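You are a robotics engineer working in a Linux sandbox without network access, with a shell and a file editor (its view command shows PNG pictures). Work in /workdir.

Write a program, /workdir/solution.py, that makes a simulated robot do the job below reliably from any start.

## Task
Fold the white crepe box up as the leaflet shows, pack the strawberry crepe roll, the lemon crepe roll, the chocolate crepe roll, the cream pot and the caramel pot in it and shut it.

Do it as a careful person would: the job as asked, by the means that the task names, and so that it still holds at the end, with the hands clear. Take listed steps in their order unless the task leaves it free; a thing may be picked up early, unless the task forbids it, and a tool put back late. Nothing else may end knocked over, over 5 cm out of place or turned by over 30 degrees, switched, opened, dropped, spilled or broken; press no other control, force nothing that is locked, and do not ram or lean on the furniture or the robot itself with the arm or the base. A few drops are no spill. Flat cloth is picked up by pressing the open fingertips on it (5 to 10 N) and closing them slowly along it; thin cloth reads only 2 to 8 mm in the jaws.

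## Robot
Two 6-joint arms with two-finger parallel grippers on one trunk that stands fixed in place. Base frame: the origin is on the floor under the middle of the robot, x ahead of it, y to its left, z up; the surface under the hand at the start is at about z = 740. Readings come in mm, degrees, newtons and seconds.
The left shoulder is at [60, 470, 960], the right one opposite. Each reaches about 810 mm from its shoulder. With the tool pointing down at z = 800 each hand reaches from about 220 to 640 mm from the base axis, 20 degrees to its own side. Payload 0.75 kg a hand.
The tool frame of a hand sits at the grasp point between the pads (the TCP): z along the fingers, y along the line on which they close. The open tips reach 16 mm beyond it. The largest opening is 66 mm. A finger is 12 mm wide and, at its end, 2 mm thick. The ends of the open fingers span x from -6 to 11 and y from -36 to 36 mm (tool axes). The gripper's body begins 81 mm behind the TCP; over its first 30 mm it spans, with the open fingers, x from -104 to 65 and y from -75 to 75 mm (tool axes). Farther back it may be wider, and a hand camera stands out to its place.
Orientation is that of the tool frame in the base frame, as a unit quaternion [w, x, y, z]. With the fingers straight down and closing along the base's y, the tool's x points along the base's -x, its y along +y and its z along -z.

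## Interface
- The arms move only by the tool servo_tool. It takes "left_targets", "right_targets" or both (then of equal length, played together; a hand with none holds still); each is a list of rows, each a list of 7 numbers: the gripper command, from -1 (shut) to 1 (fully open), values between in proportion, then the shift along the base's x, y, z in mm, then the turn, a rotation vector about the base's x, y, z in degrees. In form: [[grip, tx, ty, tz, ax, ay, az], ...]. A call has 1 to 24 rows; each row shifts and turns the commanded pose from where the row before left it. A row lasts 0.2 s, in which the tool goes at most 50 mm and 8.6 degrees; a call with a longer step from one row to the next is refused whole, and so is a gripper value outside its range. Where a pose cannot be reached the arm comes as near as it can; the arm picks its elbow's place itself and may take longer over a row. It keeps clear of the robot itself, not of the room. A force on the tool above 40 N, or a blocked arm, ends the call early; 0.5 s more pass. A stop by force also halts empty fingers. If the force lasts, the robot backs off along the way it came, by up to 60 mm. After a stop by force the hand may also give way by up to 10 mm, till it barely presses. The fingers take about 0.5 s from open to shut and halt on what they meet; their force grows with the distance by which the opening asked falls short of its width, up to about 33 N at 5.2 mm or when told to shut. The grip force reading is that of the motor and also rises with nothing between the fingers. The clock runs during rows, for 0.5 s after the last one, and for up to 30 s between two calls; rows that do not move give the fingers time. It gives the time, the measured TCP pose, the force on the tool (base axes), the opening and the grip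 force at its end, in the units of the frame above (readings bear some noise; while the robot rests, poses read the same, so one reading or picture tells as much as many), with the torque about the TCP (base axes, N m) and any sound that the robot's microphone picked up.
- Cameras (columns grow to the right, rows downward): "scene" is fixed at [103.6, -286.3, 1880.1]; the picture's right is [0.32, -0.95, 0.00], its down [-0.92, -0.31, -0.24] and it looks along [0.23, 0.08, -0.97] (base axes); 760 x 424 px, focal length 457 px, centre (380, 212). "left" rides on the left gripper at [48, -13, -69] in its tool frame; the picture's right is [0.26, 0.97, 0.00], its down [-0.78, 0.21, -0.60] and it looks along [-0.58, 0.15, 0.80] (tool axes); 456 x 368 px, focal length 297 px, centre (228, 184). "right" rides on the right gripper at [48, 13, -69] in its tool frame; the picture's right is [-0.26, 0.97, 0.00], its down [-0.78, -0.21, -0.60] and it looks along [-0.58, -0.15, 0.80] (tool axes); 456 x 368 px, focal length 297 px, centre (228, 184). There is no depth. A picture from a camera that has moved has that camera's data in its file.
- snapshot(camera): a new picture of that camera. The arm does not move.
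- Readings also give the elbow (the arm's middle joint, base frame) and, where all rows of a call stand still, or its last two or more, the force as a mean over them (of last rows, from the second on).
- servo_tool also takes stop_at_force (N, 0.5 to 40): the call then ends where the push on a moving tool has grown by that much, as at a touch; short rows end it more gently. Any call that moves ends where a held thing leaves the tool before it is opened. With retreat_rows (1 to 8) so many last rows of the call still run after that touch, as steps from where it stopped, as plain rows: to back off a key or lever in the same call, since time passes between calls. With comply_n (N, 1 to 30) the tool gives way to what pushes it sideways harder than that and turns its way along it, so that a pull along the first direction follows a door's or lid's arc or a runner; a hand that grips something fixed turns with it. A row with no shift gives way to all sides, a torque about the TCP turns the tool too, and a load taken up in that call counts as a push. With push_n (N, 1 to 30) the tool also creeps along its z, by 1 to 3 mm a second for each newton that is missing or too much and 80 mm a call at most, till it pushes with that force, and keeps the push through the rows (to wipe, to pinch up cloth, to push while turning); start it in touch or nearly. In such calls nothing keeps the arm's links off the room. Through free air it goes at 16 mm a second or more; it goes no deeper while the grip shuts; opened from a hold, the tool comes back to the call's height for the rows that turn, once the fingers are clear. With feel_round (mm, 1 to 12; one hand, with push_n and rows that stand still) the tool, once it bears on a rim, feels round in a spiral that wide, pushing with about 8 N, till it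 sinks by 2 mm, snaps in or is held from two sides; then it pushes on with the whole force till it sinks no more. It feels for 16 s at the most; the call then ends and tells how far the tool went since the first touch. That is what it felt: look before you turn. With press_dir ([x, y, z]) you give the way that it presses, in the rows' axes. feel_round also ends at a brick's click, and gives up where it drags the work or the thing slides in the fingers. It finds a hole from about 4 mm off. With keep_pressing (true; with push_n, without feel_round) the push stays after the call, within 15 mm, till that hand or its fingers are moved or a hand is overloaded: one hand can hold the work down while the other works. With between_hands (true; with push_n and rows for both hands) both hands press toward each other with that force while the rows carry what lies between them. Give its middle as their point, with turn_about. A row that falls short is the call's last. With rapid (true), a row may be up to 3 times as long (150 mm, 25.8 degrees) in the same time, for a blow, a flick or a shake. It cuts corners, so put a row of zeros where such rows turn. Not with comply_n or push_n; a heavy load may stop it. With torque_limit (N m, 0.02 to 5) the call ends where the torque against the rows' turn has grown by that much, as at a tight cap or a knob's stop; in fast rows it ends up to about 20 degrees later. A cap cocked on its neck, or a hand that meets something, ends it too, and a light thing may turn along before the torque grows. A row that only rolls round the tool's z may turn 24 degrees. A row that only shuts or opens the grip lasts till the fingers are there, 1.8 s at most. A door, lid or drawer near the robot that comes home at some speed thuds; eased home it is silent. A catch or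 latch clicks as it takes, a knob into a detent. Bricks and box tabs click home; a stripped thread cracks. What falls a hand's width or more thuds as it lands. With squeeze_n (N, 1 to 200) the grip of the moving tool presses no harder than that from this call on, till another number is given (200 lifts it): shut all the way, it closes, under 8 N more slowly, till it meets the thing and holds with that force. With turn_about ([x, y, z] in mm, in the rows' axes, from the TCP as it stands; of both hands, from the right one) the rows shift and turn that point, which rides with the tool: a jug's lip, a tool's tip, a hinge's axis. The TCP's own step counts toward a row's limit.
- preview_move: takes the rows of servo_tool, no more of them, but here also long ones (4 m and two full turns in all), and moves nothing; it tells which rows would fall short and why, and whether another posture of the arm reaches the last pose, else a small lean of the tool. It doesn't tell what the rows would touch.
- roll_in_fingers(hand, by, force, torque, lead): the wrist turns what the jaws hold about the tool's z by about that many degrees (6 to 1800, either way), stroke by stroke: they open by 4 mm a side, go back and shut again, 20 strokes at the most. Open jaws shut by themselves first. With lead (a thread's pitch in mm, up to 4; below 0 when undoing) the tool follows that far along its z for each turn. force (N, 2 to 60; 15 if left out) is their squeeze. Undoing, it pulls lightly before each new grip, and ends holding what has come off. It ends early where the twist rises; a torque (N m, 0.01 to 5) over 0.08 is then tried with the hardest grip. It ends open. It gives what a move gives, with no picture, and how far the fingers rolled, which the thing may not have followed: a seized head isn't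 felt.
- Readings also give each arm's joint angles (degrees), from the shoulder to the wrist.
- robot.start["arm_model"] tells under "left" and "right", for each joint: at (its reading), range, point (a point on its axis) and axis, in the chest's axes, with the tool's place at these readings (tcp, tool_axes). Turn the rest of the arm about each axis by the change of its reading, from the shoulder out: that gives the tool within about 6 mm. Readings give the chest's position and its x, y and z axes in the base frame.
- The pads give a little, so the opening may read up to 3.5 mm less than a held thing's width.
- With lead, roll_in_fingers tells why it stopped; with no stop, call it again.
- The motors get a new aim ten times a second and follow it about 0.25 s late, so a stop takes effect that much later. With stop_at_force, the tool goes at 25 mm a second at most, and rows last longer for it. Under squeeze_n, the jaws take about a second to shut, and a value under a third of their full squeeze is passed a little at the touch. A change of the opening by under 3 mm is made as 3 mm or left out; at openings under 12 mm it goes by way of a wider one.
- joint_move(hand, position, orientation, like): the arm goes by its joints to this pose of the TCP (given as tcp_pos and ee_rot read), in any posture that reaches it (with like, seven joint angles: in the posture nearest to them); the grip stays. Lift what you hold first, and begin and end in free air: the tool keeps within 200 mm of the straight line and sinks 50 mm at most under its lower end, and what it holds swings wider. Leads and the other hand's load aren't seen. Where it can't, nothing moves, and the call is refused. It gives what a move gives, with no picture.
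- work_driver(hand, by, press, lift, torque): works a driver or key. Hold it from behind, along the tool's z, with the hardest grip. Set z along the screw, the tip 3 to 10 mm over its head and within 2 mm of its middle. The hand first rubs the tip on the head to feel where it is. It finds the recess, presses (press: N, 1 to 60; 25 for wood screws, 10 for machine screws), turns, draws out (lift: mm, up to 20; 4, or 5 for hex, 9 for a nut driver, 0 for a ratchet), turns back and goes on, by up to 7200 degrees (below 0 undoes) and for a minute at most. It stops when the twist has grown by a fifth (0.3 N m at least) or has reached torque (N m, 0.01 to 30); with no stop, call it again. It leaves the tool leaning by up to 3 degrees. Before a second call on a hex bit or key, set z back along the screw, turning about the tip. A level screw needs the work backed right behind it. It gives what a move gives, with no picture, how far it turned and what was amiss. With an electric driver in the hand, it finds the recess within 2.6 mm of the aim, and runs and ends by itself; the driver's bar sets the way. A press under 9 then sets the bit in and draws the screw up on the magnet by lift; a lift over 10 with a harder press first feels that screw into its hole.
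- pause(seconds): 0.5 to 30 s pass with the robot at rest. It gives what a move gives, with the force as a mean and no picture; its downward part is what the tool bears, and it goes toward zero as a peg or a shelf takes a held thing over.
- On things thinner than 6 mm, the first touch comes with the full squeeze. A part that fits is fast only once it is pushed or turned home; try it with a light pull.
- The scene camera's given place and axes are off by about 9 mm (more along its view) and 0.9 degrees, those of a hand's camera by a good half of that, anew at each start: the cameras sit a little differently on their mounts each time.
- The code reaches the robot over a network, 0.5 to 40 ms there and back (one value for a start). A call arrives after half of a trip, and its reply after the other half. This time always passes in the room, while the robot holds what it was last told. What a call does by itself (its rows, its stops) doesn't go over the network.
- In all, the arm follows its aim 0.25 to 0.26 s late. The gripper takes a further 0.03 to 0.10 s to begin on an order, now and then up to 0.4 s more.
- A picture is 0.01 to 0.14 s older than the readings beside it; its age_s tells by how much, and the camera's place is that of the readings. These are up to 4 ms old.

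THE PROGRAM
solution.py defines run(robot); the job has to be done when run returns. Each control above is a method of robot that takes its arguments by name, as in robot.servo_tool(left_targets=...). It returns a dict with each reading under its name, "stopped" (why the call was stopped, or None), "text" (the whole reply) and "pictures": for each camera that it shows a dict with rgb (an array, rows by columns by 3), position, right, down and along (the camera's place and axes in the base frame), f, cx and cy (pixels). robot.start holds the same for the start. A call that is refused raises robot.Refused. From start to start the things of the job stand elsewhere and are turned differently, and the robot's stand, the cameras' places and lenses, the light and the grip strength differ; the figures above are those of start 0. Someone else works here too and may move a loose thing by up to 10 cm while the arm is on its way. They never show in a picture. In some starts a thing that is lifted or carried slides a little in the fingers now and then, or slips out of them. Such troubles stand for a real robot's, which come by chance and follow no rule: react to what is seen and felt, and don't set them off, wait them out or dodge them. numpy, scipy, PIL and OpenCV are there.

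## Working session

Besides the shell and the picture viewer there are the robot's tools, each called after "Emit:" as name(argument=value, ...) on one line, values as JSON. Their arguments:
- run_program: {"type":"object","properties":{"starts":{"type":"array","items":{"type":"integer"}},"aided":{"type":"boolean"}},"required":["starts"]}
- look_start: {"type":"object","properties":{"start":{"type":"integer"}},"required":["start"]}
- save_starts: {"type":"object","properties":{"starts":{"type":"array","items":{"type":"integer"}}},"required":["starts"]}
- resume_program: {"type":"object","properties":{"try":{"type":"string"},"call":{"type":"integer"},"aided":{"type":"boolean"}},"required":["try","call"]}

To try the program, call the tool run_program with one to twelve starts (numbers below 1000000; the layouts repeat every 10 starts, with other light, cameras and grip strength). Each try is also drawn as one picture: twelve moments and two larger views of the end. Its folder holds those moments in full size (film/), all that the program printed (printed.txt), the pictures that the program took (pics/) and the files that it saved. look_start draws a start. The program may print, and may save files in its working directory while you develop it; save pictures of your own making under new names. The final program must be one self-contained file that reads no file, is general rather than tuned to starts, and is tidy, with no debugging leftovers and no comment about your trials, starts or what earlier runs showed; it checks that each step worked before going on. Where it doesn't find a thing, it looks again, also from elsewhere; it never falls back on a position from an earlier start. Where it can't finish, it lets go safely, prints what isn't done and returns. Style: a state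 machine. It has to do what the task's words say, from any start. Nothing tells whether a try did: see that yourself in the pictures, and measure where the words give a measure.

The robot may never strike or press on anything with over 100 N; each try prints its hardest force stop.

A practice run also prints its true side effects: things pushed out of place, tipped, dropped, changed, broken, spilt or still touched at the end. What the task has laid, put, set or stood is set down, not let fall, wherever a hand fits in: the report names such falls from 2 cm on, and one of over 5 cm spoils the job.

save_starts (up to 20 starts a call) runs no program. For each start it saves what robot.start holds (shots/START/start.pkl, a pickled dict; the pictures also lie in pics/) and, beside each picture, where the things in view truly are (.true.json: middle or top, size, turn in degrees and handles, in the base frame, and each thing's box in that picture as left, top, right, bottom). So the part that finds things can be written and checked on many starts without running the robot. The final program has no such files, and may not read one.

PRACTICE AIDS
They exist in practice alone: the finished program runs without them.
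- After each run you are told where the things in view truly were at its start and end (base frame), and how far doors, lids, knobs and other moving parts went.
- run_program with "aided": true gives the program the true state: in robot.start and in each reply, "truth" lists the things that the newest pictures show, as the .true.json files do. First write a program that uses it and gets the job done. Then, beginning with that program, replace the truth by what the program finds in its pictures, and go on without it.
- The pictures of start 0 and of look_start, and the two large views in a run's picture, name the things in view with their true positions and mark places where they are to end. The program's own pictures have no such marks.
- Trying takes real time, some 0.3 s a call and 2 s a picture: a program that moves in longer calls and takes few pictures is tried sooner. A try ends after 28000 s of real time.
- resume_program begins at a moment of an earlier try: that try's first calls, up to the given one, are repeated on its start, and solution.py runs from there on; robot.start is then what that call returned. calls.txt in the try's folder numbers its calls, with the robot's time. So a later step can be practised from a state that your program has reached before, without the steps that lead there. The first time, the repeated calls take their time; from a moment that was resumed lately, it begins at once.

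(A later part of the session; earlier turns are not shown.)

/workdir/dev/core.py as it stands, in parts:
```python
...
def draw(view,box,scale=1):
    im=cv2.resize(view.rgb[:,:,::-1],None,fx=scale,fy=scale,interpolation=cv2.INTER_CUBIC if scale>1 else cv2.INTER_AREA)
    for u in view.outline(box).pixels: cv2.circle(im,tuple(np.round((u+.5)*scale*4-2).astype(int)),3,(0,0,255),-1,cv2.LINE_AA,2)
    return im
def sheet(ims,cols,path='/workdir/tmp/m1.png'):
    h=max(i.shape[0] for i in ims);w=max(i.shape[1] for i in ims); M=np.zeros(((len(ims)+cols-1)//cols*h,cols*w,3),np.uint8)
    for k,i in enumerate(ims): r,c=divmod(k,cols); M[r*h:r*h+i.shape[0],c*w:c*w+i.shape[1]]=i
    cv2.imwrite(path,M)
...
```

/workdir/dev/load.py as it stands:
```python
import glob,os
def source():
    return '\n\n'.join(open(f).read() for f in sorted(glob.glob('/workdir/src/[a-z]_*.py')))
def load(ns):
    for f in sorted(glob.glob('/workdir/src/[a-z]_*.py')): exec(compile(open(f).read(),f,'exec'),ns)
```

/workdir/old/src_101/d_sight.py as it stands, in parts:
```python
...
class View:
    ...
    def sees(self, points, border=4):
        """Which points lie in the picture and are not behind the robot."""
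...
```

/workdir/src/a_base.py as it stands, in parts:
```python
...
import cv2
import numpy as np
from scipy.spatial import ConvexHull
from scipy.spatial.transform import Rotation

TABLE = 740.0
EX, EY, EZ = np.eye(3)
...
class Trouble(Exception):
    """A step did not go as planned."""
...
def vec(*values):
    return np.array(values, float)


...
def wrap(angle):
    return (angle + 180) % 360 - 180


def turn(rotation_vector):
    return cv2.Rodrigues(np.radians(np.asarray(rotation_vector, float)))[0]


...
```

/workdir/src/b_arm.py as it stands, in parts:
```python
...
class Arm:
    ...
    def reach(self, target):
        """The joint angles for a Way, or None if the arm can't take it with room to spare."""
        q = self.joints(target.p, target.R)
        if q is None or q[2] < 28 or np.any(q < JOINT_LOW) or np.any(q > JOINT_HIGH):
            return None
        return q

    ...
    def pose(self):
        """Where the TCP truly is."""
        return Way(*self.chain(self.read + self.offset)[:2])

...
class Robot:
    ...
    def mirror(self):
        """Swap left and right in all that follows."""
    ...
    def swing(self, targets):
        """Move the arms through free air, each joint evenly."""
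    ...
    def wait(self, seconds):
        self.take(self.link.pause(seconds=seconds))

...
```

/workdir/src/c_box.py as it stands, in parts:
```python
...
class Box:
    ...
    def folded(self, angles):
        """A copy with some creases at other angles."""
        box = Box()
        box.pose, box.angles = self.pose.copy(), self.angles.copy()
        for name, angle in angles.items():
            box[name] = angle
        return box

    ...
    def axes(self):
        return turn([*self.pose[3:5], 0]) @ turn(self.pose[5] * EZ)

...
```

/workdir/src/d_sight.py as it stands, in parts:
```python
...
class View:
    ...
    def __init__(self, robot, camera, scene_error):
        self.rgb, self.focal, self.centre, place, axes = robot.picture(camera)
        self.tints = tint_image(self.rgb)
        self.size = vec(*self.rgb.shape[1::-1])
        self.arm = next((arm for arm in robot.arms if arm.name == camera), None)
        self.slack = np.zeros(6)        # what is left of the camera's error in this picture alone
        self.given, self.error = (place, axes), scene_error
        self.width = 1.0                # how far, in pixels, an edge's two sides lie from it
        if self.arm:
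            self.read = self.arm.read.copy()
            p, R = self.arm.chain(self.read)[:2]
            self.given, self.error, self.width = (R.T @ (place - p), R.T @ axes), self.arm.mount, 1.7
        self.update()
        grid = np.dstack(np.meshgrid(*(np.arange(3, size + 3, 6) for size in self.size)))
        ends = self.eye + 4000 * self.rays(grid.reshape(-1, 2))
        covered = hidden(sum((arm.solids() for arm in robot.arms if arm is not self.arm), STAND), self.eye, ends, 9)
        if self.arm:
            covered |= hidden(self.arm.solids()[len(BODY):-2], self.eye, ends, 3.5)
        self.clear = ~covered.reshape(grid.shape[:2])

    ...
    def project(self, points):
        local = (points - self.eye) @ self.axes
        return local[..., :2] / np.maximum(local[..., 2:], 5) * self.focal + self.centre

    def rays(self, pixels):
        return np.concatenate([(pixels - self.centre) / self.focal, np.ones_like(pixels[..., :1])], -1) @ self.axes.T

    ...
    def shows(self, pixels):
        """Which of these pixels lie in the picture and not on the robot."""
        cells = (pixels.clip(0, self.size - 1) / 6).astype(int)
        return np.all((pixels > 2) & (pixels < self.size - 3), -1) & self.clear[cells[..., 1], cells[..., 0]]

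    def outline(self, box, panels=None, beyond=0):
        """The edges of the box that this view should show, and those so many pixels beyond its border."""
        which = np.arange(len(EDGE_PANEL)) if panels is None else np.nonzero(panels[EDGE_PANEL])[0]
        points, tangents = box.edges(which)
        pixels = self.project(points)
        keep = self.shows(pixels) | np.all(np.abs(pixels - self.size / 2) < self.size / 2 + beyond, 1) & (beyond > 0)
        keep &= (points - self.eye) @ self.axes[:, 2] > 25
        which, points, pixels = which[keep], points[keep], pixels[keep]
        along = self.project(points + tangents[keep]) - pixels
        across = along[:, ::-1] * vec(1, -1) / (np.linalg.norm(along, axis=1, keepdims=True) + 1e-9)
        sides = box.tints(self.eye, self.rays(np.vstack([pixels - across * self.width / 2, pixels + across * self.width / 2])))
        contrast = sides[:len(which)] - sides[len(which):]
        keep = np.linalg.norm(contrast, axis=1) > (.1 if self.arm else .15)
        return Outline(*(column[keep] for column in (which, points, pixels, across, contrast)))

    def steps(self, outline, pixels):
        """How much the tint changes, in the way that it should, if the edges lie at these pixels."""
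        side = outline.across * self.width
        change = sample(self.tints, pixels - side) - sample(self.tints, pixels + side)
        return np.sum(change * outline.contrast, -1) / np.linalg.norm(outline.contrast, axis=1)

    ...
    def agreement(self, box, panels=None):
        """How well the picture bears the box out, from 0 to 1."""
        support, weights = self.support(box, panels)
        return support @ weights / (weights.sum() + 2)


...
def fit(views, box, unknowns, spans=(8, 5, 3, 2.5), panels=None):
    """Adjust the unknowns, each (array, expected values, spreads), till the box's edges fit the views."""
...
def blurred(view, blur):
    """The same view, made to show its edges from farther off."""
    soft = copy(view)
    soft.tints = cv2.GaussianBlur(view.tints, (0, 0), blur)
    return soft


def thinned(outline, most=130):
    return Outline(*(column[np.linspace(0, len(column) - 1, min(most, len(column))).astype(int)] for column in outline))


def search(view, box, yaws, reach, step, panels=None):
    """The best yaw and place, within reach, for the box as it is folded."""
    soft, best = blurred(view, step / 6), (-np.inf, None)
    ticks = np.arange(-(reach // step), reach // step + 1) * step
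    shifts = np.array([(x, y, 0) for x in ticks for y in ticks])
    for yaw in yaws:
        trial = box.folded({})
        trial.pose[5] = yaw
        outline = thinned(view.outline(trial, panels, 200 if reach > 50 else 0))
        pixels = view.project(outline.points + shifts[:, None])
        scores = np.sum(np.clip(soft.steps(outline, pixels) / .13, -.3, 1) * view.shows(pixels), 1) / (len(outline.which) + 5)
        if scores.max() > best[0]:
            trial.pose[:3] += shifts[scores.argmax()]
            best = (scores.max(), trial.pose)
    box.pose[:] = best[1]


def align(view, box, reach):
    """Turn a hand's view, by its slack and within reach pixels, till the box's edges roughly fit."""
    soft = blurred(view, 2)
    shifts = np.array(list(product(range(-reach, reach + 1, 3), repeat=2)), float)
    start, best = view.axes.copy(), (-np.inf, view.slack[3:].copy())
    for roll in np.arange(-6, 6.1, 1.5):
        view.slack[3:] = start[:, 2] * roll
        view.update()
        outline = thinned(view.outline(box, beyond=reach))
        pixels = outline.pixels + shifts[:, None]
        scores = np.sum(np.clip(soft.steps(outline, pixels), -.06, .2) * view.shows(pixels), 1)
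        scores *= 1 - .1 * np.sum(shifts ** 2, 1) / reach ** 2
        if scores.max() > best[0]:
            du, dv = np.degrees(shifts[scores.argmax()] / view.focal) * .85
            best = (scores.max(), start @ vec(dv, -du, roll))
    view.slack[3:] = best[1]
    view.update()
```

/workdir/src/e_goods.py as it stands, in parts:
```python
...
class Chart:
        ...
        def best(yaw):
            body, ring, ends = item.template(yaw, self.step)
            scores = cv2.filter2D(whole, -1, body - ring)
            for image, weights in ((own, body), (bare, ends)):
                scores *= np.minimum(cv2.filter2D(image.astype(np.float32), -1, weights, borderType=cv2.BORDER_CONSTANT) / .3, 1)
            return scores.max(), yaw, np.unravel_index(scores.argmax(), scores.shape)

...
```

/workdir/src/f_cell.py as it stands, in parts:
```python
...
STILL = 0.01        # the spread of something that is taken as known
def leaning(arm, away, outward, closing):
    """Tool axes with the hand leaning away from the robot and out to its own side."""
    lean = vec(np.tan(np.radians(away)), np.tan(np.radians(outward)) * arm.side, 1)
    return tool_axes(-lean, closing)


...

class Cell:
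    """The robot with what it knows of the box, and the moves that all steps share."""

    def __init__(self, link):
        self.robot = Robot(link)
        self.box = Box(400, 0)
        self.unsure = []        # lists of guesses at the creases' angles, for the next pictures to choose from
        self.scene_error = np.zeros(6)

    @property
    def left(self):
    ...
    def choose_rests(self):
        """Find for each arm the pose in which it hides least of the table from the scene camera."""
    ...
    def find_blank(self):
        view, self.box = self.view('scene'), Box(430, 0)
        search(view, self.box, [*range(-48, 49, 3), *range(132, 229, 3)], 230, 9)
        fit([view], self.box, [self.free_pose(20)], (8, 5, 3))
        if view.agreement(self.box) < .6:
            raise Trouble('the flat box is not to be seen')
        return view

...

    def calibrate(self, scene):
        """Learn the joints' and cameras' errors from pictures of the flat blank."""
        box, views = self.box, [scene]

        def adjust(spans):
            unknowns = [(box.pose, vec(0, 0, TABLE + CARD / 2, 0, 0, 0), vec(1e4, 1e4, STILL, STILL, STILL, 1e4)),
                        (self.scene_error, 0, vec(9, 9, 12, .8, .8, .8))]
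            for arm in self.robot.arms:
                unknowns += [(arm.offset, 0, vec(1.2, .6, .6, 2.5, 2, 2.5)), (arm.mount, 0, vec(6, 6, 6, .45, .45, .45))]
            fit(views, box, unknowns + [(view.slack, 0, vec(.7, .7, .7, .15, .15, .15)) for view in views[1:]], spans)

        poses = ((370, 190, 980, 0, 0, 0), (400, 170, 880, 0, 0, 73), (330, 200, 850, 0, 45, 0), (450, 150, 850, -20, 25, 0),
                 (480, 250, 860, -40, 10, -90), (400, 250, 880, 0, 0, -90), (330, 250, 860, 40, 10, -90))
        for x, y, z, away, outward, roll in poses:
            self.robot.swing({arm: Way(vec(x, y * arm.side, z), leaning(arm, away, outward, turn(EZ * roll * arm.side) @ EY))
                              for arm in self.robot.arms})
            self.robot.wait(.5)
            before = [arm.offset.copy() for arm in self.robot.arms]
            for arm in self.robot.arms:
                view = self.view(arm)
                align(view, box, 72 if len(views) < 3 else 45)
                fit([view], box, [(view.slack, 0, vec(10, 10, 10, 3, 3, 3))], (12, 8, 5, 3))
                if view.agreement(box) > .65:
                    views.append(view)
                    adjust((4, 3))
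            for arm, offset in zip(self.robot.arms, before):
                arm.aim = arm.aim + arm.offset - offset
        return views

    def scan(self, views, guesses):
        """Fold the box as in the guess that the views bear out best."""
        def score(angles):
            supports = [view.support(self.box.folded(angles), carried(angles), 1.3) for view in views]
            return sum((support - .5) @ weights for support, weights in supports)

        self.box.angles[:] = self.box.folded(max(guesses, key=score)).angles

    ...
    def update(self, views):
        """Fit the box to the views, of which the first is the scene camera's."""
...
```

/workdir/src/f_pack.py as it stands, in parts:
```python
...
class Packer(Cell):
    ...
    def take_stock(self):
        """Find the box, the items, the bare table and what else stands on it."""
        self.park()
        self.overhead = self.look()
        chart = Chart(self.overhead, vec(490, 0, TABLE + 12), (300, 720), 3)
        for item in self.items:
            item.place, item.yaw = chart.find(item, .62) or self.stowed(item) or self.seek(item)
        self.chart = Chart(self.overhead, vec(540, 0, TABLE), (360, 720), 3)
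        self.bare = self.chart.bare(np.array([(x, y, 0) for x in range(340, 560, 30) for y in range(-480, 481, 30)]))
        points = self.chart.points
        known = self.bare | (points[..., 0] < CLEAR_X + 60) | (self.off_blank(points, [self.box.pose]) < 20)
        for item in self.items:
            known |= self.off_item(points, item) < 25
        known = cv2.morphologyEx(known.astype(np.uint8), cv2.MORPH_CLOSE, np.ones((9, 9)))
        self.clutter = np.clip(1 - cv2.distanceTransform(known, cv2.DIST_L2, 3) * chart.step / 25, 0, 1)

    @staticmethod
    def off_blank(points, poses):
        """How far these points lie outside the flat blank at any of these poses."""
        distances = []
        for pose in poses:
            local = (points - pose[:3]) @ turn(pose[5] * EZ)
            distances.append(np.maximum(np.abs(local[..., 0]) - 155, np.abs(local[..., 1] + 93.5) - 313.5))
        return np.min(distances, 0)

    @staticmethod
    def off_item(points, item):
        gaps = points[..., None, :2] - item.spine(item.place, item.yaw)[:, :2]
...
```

View /workdir/tmp/m1.png

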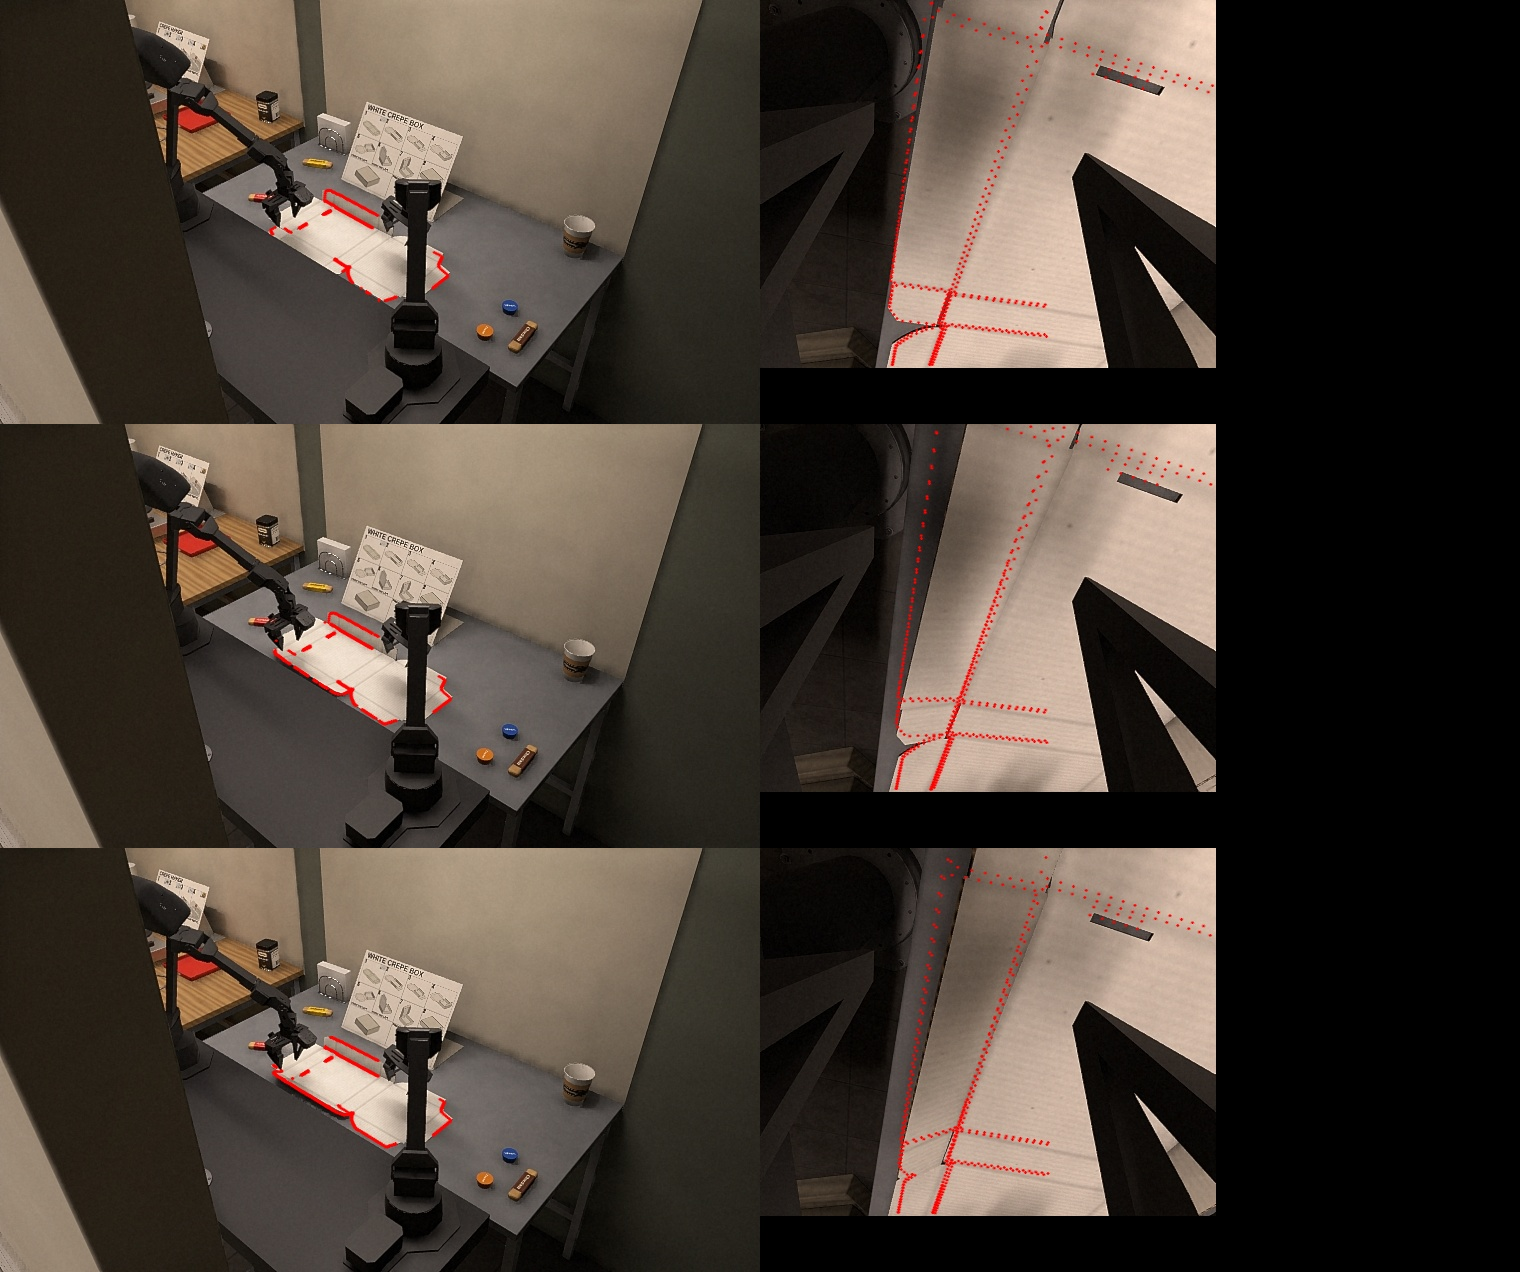

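```bash
cd /workdir; cat > dev/replay.py <<'E'
"""Replay a run's survey offline from its saved pictures."""
from core import *
import json,glob,os
def shot(path):
    d=json.load(open(path[:-4]+'.json')); d['rgb']=cv2.imread(path)[...,::-1].copy(); return d
class Replay:
    def __init__(s,run):
        n=int(run.split('start')[1]); s.start=pickle.load(open(f'/workdir/shots/{n}/start.pkl','rb'))
        s.files={k:sorted(glob.glob(f'/workdir/runs/{run}/pics/*_{k}.png'))[1:] for k in ('left','right','scene')}
        s.mount={}
        for k in ('left','right'):
            w,x,y,z=s.start[k+'_ee_rot']; R=Rotation.from_quat([x,y,z,w]).as_matrix(); P=s.start['pictures'][k]
            s.mount[k]=(R.T@(np.array(P['position'])-s.start[k+'_tcp_pos']),R.T@np.column_stack([P['right'],P['down'],P['along']]))
        s.reply=dict(s.start); s.reply['stopped']=None; s.robot=None
    def servo_tool(s,**k):
        for h in ('left','right'):
            if s.parked: continue
            P=shot(s.files[h][0]); A=np.column_stack([P['right'],P['down'],P['along']]); R=Rotation.from_matrix(A@s.mount[h][1].T)
            x,y,z,w=R.as_quat(); s.reply[h+'_ee_rot']=[w,x,y,z]; s.reply[h+'_tcp_pos']=np.array(P['position'])-R.as_matrix()@s.mount[h][0]
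        return s.reply
    pause=servo_tool
    def snapshot(s,camera): return {'pictures':{camera:shot(s.files[camera].pop(0))}}
def survey(run):
    L=Replay(run); L.parked=True; j=Job(L)
    def park(*a):
        for arm in j.robot.arms: arm.read=arm.aim=arm.reach(arm.rest)
    j.choose_rests(); park(); scene=j.find_blank()
    if cos(j.box.pose[5])<0: j.robot.mirror(); j.choose_rests(); scene=j.find_blank()
    j.box.pose[5]=wrap(j.box.pose[5]); L.parked=False
    return j,j.calibrate(scene)
E
cat > tmp/k1.py <<'E'
import sys; sys.path.insert(0,'/workdir/dev')
from replay import *
for run in sys.argv[1:]:
    j,views=survey(run)
    print(run,j.box.pose[[0,1,5]],'scene',j.scene_error,len(views))
    for a in j.robot.arms: print('  ',a.name,a.offset,a.mount,[round(float(v.agreement(j.box)),2) for v in views if v.arm is a], 'slack',np.round([np.abs(v.slack[3:]).max() for v in views if v.arm is a],2).tolist())
sheet([draw(v,j.box,.7) for v in views[1:]],5)
E
python3 tmp/k1.py 105_start4 105_start15 105_start16 105_start19 105_start30 105_start27
```

```text
105_start4 [467.3  56.4   5.3] scene [-2.1  1.8  7.6  0.7  0.2 -0.6] 14
   left [-0.5 -0.1 -0.1  2.4 -1.2  2.3] [-7.   2.9  5.4  0.4 -0.6 -0.1] [0.94, 0.87, 0.95, 0.91, 0.93, 0.87, 0.98] slack [0.04, 0.03, 0.05, 0.03, 0.02, 0.02, 0.02]
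   right [ 0.9  0.2  0.  -2.7 -0.9  0.3] [-1.8 -0.5  8.8  0.4 -0.3  0. ] [0.91, 0.97, 0.79, 0.99, 0.98, 0.99] slack [0.03, 0.02, 0.04, 0.02, 0.05, 0.01]
105_start15 [399.3  12.8 -21.3] scene [ 3.3  2.6  2.7  0.4 -0.5 -0.1] 13
   left [-0.3 -0.   0.1 -0.9  2.3 -1.9] [ 7.3 -4.8 -5.9 -0.8  0.1  0.1] [0.84, 0.92, 0.89, 0.88, 0.9, 0.93] slack [0.04, 0.07, 0.02, 0.04, 0.04, 0.08]
   right [-0.2  0.1 -0.   2.4 -0.8 -2.3] [ 7.   1.1 -0.9 -0.1  0.1 -0.1] [0.89, 0.89, 0.9, 0.93, 0.67, 0.9] slack [0.03, 0.06, 0.02, 0.02, 0.03, 0.04]
105_start16 [438.6  30.1  -5.6] scene [ -1.7   6.  -11.2   0.4  -0.4   1.1] 15
   left [ 0.9  0.2  0.2 -3.1 -1.   0.9] [ 1.3  2.9 -5.1  0.2 -0.5 -0. ] [0.93, 0.78, 0.91, 0.91, 0.93, 0.91, 0.96] slack [0.03, 0.02, 0.02, 0.03, 0.05, 0.03, 0.07]
   right [-0.4  0.2 -0.3  1.9  0.1  1.1] [-0.9 -1.7  4.3 -0.2 -0.1  0. ] [0.97, 0.93, 0.96, 0.94, 0.94, 0.96, 0.95] slack [0.04, 0.04, 0.09, 0.01, 0.04, 0.08, 0.07]
105_start19 [377.8  83.1 -27.5] scene [ 0.3  4.7  8.2 -0.7 -0.   0.1] 14
   left [ 1.7  0.2 -0.1 -4.  -1.8 -1.7] [-2.7 -0.7  3.6 -0.1  0.2  0.1] [0.86, 0.89, 0.85, 0.82, 0.9, 0.89] slack [0.01, 0.05, 0.02, 0.03, 0.02, 0.08]
   right [ 1.   0.2 -0.3 -2.  -1.4  0. ] [ 2.2 -2.5  0.3 -0.1  0.1  0. ] [0.97, 0.94, 0.96, 0.96, 0.98, 0.98, 0.91] slack [0.04, 0.03, 0.02, 0.02, 0.05, 0.06, 0.03]
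105_start30 [390.9 159.7  -1.4] scene [  5.5 -15.3 -18.4   0.6   0.    0.1] 13
   left [-0.2 -0.   0.2 -1.   1.8 -0.8] [ 8.8  4.3 -3.8 -0.   0.2 -0. ] [0.94, 0.94, 0.89, 0.94, 0.93] slack [0.04, 0.05, 0.02, 0.05, 0.03]
   right [-0.4 -0.1  0.   3.8  0.2 -2.8] [-0.   1.  -5.9 -0.3 -0.2 -0.1] [0.97, 0.9, 0.76, 0.84, 0.91, 0.93, 0.94] slack [0.01, 0.04, 0.1, 0.03, 0.05, 0.04, 0.07]
105_start27 [419.5 117.6  -1.4] scene [-12.3 -12.3   2.7  -0.8  -0.3   0.2] 4
   left [0. 0. 0. 0. 0. 0.] [0. 0. 0. 0. 0. 0.] [] slack []
   right [-1.1  0.2 -0.1  1.1 -1.2  3.7] [-5.4 -4.1  1.5  0.4 -0.3  0.1] [0.86, 0.81, 0.9] slack [0.03, 0.02, 0.05]
```

View /workdir/tmp/m1.png

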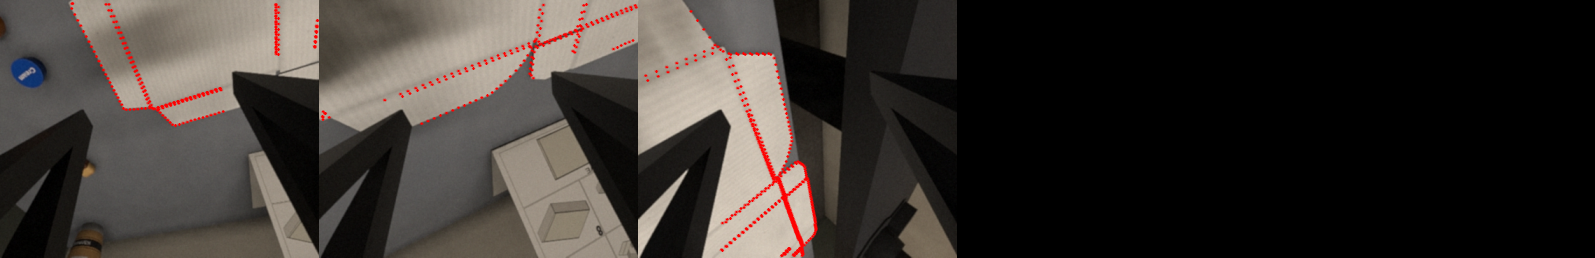

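```bash
cd /workdir; cat > tmp/k2.py <<'E'
import sys; sys.path.insert(0,'/workdir/dev')
from replay import *
import replay,core
run=sys.argv[1]
import glob
f=sorted(glob.glob(f'runs/{run}/st_*.pkl'),key=lambda s:int(s.split('st_')[-1][:-4]))[1]
n,T,job=pickle.load(open(f,'rb')); print('live',job.box.pose[[0,1,5]],job.scene_error,T['box']['centre'],T['box']['yaw'])
for a in job.robot.arms: print(a.name,a.offset,a.mount)
ims=[]; G=core.Job.calibrate.__globals__; _fit=G['fit']
def fit2(views,box,unk,*a):
    _fit(views,box,unk,*a)
    if len(views)==1:
        v=views[0]; im=draw(v,box,.7 if v.arm else .42); cv2.putText(im,'%.2f %s %s'%(v.agreement(box),v.slack[3:].round(1),box.pose[[0,1,5]].round()),(2,14),0,.45,(0,255,0),1); ims.append(im)
G['fit']=fit2
j,views=survey(run)
sheet(ims,5)
E
python3 tmp/k2.py 105_start27
```

```text
live [399.3 132.   -0.3] [-14.2 -10.6   3.9  -0.9  -0.3   1. ] [382.0, 119.0, 741.0] -178.0
left [-0.7  0.2 -0.1  0.3 -1.8 -2.7] [ 2.2  6.3  0.7 -0.  -0.1  0.1]
right [-0.   0.1 -0.1  1.  -0.6  3.7] [-2.   3.5  3.9 -0.1  0.   0.1]
```

View /workdir/tmp/m1.png

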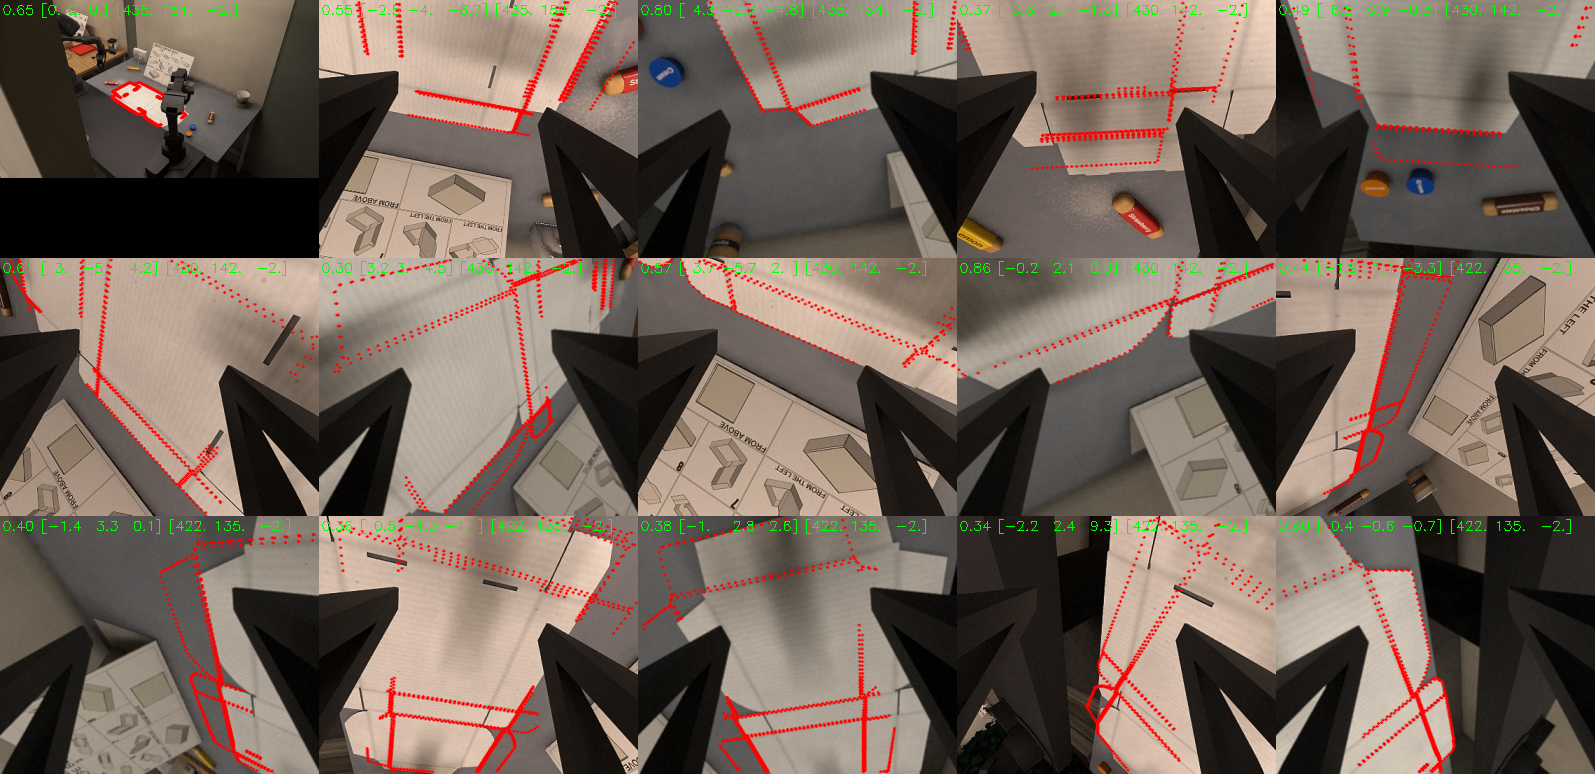

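```bash
cd /workdir; python3 - <<'E'
import re
p='src/d_sight.py'; s=open(p).read()
a=s.index('def search('); b=s.index('def align(')
s=s[:a]+'''def grid(reach, step):
    """Level shifts up to this reach, row by row."""
    ticks = np.arange(-(reach // step), reach // step + 1) * step
    return np.array([(x, y, 0) for x in ticks for y in ticks])


def rate_places(soft, box, yaw, shifts, panels=None):
    """How well the box, at this yaw, fits a blurred view at each shift."""
    trial = box.folded({})
    trial.pose[5] = yaw
    outline = thinned(soft.outline(trial, panels, 200 if shifts.max() > 50 else 0))
    pixels = soft.project(outline.points + shifts[:, None])
    return np.sum(np.clip(soft.steps(outline, pixels) / .13, -.3, 1) * soft.shows(pixels), 1) / (len(outline.which) + 5)


def search(view, box, yaws, reach, step, panels=None):
    """Give the box, as it is folded, the yaw and the place within reach that fit the view best."""
    soft, shifts = blurred(view, step / 6), grid(reach, step)
    scores = np.array([rate_places(soft, box, yaw, shifts, panels) for yaw in yaws])
    row, column = np.unravel_index(scores.argmax(), scores.shape)
    box.pose[:3] += shifts[column]
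    box.pose[5] = yaws[row]


def common_place(views, box, reach=120, step=4):
    """The shift and yaw of the box on which these views, each some 15 mm and 3 degrees off, agree best."""
    shifts, yaws, total = grid(reach, step), box.pose[5] + np.arange(-9, 10, 3), 0
    for view in views:
        soft = blurred(view, 3)
        scores = np.array([rate_places(soft, box, yaw, shifts) for yaw in yaws]).clip(0)
        total += ndimage.maximum_filter(scores.reshape(len(yaws), 2 * (reach // step) + 1, -1) ** 2, (3, 9, 9))
    total = ndimage.gaussian_filter(total, (.7, 2, 2)).reshape(len(yaws), -1)
    row, column = np.unravel_index(total.argmax(), total.shape)
    return shifts[column], yaws[row]


'''+s[b:]
s=s.replace("grid = np.dstack(np.meshgrid(*(np.arange(3, size + 3, 6) for size in self.size)))","cells = np.dstack(np.meshgrid(*(np.arange(3, size + 3, 6) for size in self.size)))").replace("self.rays(grid.reshape(-1, 2))","self.rays(cells.reshape(-1, 2))").replace("covered.reshape(grid.shape[:2])","covered.reshape(cells.shape[:2])")
open(p,'w').write(s)
p='src/a_base.py'; s=open(p).read()
s=s.replace("import numpy as np\n","import numpy as np\nfrom scipy import ndimage\n"); open(p,'w').write(s)
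p='src/f_cell.py'; s=open(p).read()
a=s.index('    def calibrate('); b=s.index('    def scan(')
s=s[:a]+'''    def look_round(self):
        """Pictures of the table from both hands' cameras, in many postures."""
        views = []
        for x, y, z, away, outward, roll in (
                (370, 190, 980, 0, 0, 0), (400, 170, 880, 0, 0, 73), (330, 200, 850, 0, 45, 0), (450, 150, 850, -20, 25, 0),
                (480, 250, 860, -40, 10, -90), (400, 250, 880, 0, 0, -90), (330, 250, 860, 40, 10, -90)):
            self.robot.swing({arm: Way(vec(x, y * arm.side, z), leaning(arm, away, outward, turn(EZ * roll * arm.side) @ EY))
                              for arm in self.robot.arms})
            self.robot.wait(.5)
            views += [self.view(arm) for arm in self.robot.arms]
        return views

    def calibrate(self, scene):
        """Learn the joints' and cameras' errors, and the table's colour, from pictures of the flat blank."""
        box, arms, taken, views = self.box, self.robot.arms, [scene], self.look_round()

        def adjust(spans):
            unknowns = [(box.pose, vec(0, 0, TABLE + CARD / 2, 0, 0, 0), vec(1e4, 1e4, STILL, STILL, STILL, 1e4)),
                        (self.scene_error, 0, vec(9, 9, 12, .8, .8, .8))]
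            for arm in arms:
                unknowns += [(arm.offset, 0, vec(1.2, .6, .6, 2.5, 2, 2.5)), (arm.mount, 0, vec(6, 6, 6, .45, .45, .45))]
            fit(taken, box, unknowns + [(view.slack, 0, vec(.7, .7, .7, .15, .15, .15)) for view in taken[1:]], spans)

        def prepare(view, reach):
            view.slack[:] = 0
            view.update()
            align(view, box, reach)
            fit([view], box, [(view.slack, 0, vec(10, 10, 10, 3, 3, 3))], (12, 8, 5, 3))
            support, weights = view.support(box)
            return (support - .7) @ weights

        before = [arm.offset.copy() for arm in arms]
        shift, _ = common_place(views, box)
        box.pose[:3] += shift
        self.scene_error[:3] += shift
        scene.update()
        for reach, most in ((60, 2), (45, 4), (45, 8), (30, 8)):
            merits = {view: prepare(view, reach) for view in views if view not in taken}
            taken += [view for view in sorted(merits, key=merits.get, reverse=True)[:most] if merits[view] > 0]
            adjust((5, 4, 3))
            taken[1:] = [view for view in taken[1:] if view.agreement(box) > .7]
        adjust((4, 3))
        for arm, offset in zip(arms, before):
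            arm.aim = arm.aim + arm.offset - offset
        if scene.agreement(box) < .6 or min(sum(view.arm is arm for view in taken) for arm in arms) < 3:
            raise Trouble('the pictures of the flat box do not agree')
        spots = vec(430, 0, TABLE) + grid(480, 10) * vec(.27, 1, 0)
        spots = spots[off_blank(spots, [box.pose]) > 15]
        for camera in (None, *arms):
            self.greys[camera] = np.median(np.vstack([view.colours(spots) for view in (scene, *views) if view.arm is camera]), 0)
        return taken

'''+s[b:]
s=s.replace("        self.scene_error = np.zeros(6)\n","        self.scene_error = np.zeros(6)\n        self.greys = {}         # the table's colour in each camera\n")
s=s.replace('''class Cell:''','''def off_blank(points, poses):
    """How far these points lie outside the flat blank at any of these poses."""
    distances = []
    for pose in poses:
        local = (points - pose[:3]) @ turn(pose[5] * EZ)
        distances.append(np.maximum(np.abs(local[..., 0]) - 155, np.abs(local[..., 1] + 93.5) - 313.5))
    return np.min(distances, 0)


class Cell:''')
open(p,'w').write(s)
p='src/f_pack.py'; s=open(p).read()
a=s.index('    @staticmethod\n    def off_blank'); b=s.index('    @staticmethod\n    def off_item')
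s=s[:a]+s[b:]; s=s.replace('self.off_blank','off_blank'); open(p,'w').write(s)
p='src/d_sight.py'; s=open(p).read()
s=s.replace('''    def outline(self, box''','''    def sees(self, points):
        return self.shows(self.project(points)) & ((points - self.eye) @ self.axes[:, 2] > 25)

    def colours(self, points):
        """The colours of those of these points that are in view."""
        columns, rows = self.project(points[self.sees(points)]).round().astype(int).T
        return self.rgb[rows, columns]

    def outline(self, box''')
open(p,'w').write(s)
E
cat > tmp/k1.py <<'E'
import sys; sys.path.insert(0,'/workdir/dev')
from replay import *
for run in sys.argv[1:]:
    t=time.process_time()
    try: j,views=survey(run)
    except Trouble as e: print(run,e); continue
    f=sorted(glob.glob(f'runs/{run}/st_*.pkl'),key=lambda s:int(s.split('st_')[-1][:-4]))[1]
    n,T,job=pickle.load(open(f,'rb'))
    print(run,j.box.pose[[0,1,5]],'was',job.box.pose[[0,1,5]],T['box']['centre'],T['box']['yaw'],'scene',j.scene_error,'%.2f'%views[0].agreement(j.box),len(views),'cpu %.0f'%(time.process_time()-t),[g.round().tolist() for g in j.greys.values()])
    for a,b in zip(j.robot.arms,job.robot.arms): print('  ',a.name,a.offset,a.mount,'d',a.offset-b.offset,[round(float(v.agreement(j.box)),2) for v in views if v.arm is a], 'slack',np.round(max([np.abs(v.slack[3:]).max() for v in views if v.arm is a]),2))
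sheet([draw(v,j.box,.7) for v in views[1:]],5)
E
python3 tmp/k1.py 105_start{4,2,15,16,19,30,27}
```

```text
105_start4 [467.1  56.5   5.3] was [467.3  56.4   5.3] [465.0, 59.0, 741.0] -175.0 scene [-2.1  1.7  7.6  0.8  0.2 -0.6] 0.99 15 cpu 20 [[124.0, 119.0, 113.0], [101.0, 99.0, 96.0], [95.0, 94.0, 92.0]]
   left [-0.5 -0.1 -0.   2.4 -1.2  2.3] [-7.   2.9  5.4  0.4 -0.6 -0.1] d [ 0. -0.  0.  0. -0. -0.] [0.86, 0.94, 0.95, 0.93, 0.96, 0.86, 0.88] slack 0.05
   right [ 0.9  0.1  0.1 -2.7 -0.8  0.3] [-1.9 -0.2  8.6  0.4 -0.3  0. ] d [-0.  -0.1  0.1  0.   0.   0. ] [0.97, 0.98, 0.99, 0.99, 0.9, 0.91, 0.77] slack 0.06
105_start2 [444.1  44.9  -2.6] was [444.4  44.9  -2.6] [447.0, -49.0, 741.0] 2.0 scene [ 0.3 -4.9 -7.2 -0.3 -0.6  0.5] 0.99 15 cpu 24 [[108.0, 104.0, 98.0], [86.0, 83.0, 81.0], [89.0, 84.0, 82.0]]
   left [-0.4 -0.  -0.   2.7  0.1  0. ] [-4.  -0.   8.  -0.   0.3  0. ] d [ 0. -0.  0.  0. -0. -0.] [0.89, 0.94, 0.77, 0.92, 0.95, 0.93, 0.87] slack 0.04
   right [ 0.3  0.3 -0.1 -1.6  1.3 -0. ] [-8.2 -0.4 10.  -0.2  0.5 -0. ] d [-0.  -0.1  0.1  0.1 -0.  -0. ] [0.95, 0.93, 0.91, 0.94, 0.96, 0.93, 0.94] slack 0.1
105_start15 [399.4  12.6 -21.2] was [399.3  12.8 -21.2] [403.0, 8.0, 741.0] 158.0 scene [ 3.4  2.3  2.8  0.3 -0.5 -0.1] 0.92 15 cpu 20 [[135.0, 134.0, 130.0], [110.0, 104.0, 97.0], [110.0, 116.0, 115.0]]
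   left [-0.3 -0.   0.1 -0.9  2.3 -1.9] [ 7.2 -4.8 -5.6 -0.8  0.1  0.1] d [ 0.  0.  0.  0. -0. -0.] [0.93, 0.9, 0.92, 0.93, 0.91, 0.9, 0.84] slack 0.09
   right [-0.2  0.1 -0.1  2.4 -0.7 -2.3] [ 7.   0.5 -0.7 -0.2  0.1 -0.1] d [ 0.   0.  -0.1 -0.   0.1  0. ] [0.9, 0.96, 0.92, 0.9, 0.89, 0.9, 0.89] slack 0.07
105_start16 [438.1  30.2  -5.5] was [438.5  30.   -5.6] [437.0, 29.0, 741.0] 175.0 scene [ -2.1   6.  -11.2   0.4  -0.4   1.1] 0.94 15 cpu 20 [[141.0, 143.0, 146.0], [116.0, 113.0, 112.0], [112.0, 106.0, 103.0]]
   left [ 1.   0.1  0.2 -3.  -1.   1. ] [ 1.3  2.7 -5.2  0.2 -0.5 -0. ] d [ 0.  -0.   0.1  0.   0.   0. ] [0.91, 0.93, 0.91, 0.96, 0.93, 0.9, 0.78] slack 0.07
   right [-0.4  0.2 -0.3  1.9  0.1  1.1] [-0.8 -1.8  4.4 -0.2 -0.2  0. ] d [ 0. -0.  0.  0. -0. -0.] [0.95, 0.96, 0.94, 0.95, 0.97, 0.94, 0.93] slack 0.09
105_start19 [377.4  82.9 -27.6] was [377.5  82.7 -27.5] [373.0, 83.0, 741.0] 152.0 scene [ 0.6  4.9  8.3 -0.7 -0.1  0. ] 0.97 14 cpu 19 [[109.0, 106.0, 102.0], [100.0, 95.0, 90.0], [99.0, 96.0, 94.0]]
   left [ 1.8  0.1 -0.1 -4.  -1.8 -1.7] [-2.8 -0.4  3.6 -0.1  0.2  0.1] d [-0. -0.  0. -0. -0. -0.] [0.94, 0.9, 0.9, 0.87, 0.86, 0.83, 0.85] slack 0.07
   right [ 1.   0.1 -0.2 -2.  -1.4  0. ] [ 2.1 -2.2  0.5 -0.1  0.1  0. ] d [-0.  -0.   0.   0.  -0.1 -0.1] [0.98, 0.93, 0.97, 0.98, 0.97, 0.96] slack 0.07
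105_start30 [392.5 158.6  -1.5] was [391.1 160.2  -1.5] [397.0, 154.0, 741.0] 178.0 scene [  7.5 -16.  -18.8   0.6  -0.   -0.1] 0.96 15 cpu 19 [[111.0, 106.0, 102.0], [86.0, 81.0, 76.0], [90.0, 83.0, 76.0]]
   left [-0.2 -0.2  0.2 -0.8  1.7 -1. ] [ 8.   5.5 -3.6  0.   0.5 -0. ] d [ 0.  -0.1  0.   0.2 -0.1 -0.2] [0.93, 0.93, 0.93, 0.94, 0.9, 0.83, 0.83] slack 0.08
   right [-0.6 -0.1  0.   3.8  0.2 -2.8] [-0.1  0.7 -6.1 -0.4 -0.2 -0.1] d [-0.2  0.  -0.  -0.   0.  -0.2] [0.94, 0.74, 0.94, 0.91, 0.97, 0.9, 0.84] slack 0.09
105_start27 [385.2 116.1   1.7] was [399.3 132.   -0.3] [382.0, 119.0, 741.0] -178.0 scene [-13.1 -12.1  12.6  -1.8  -0.5   1.8] 0.73 15 cpu 20 [[117.0, 108.0, 104.0], [98.0, 85.0, 79.0], [82.0, 79.0, 78.0]]
   left [-0.1  0.  -0.   1.4 -1.2 -1.1] [-0.1  3.3  2.9  0.1 -0.1  0. ] d [ 0.6 -0.2  0.1  1.2  0.7  1.6] [0.96, 0.96, 0.96, 0.87, 0.9, 0.91, 0.84] slack 0.07
   right [-0.3  0.1  0.   0.3  0.2  2.4] [-1.2  1.4  4.2  0.4  0.2  0.1] d [-0.3 -0.1  0.1 -0.7  0.8 -1.3] [0.96, 0.93, 0.93, 0.89, 0.95, 0.93, 0.87] slack 0.07
```

```bash
cd /workdir; cat > tmp/k3.py <<'E'
import sys; sys.path.insert(0,'/workdir/dev')
from replay import *
j,views=survey('105_start27'); v=views[0]
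a=draw(v,j.box,3); c=(v.project(j.box.at(0,-90))*3).astype(int)
cv2.imwrite('tmp/m1.png',a[c[1]-260:c[1]+260,c[0]-400:c[0]+400]); print(v.eye,v.focal)
E
python3 tmp/k3.py
```

```text
[ -674.6 -1011.4  1904.2] 582.5
```

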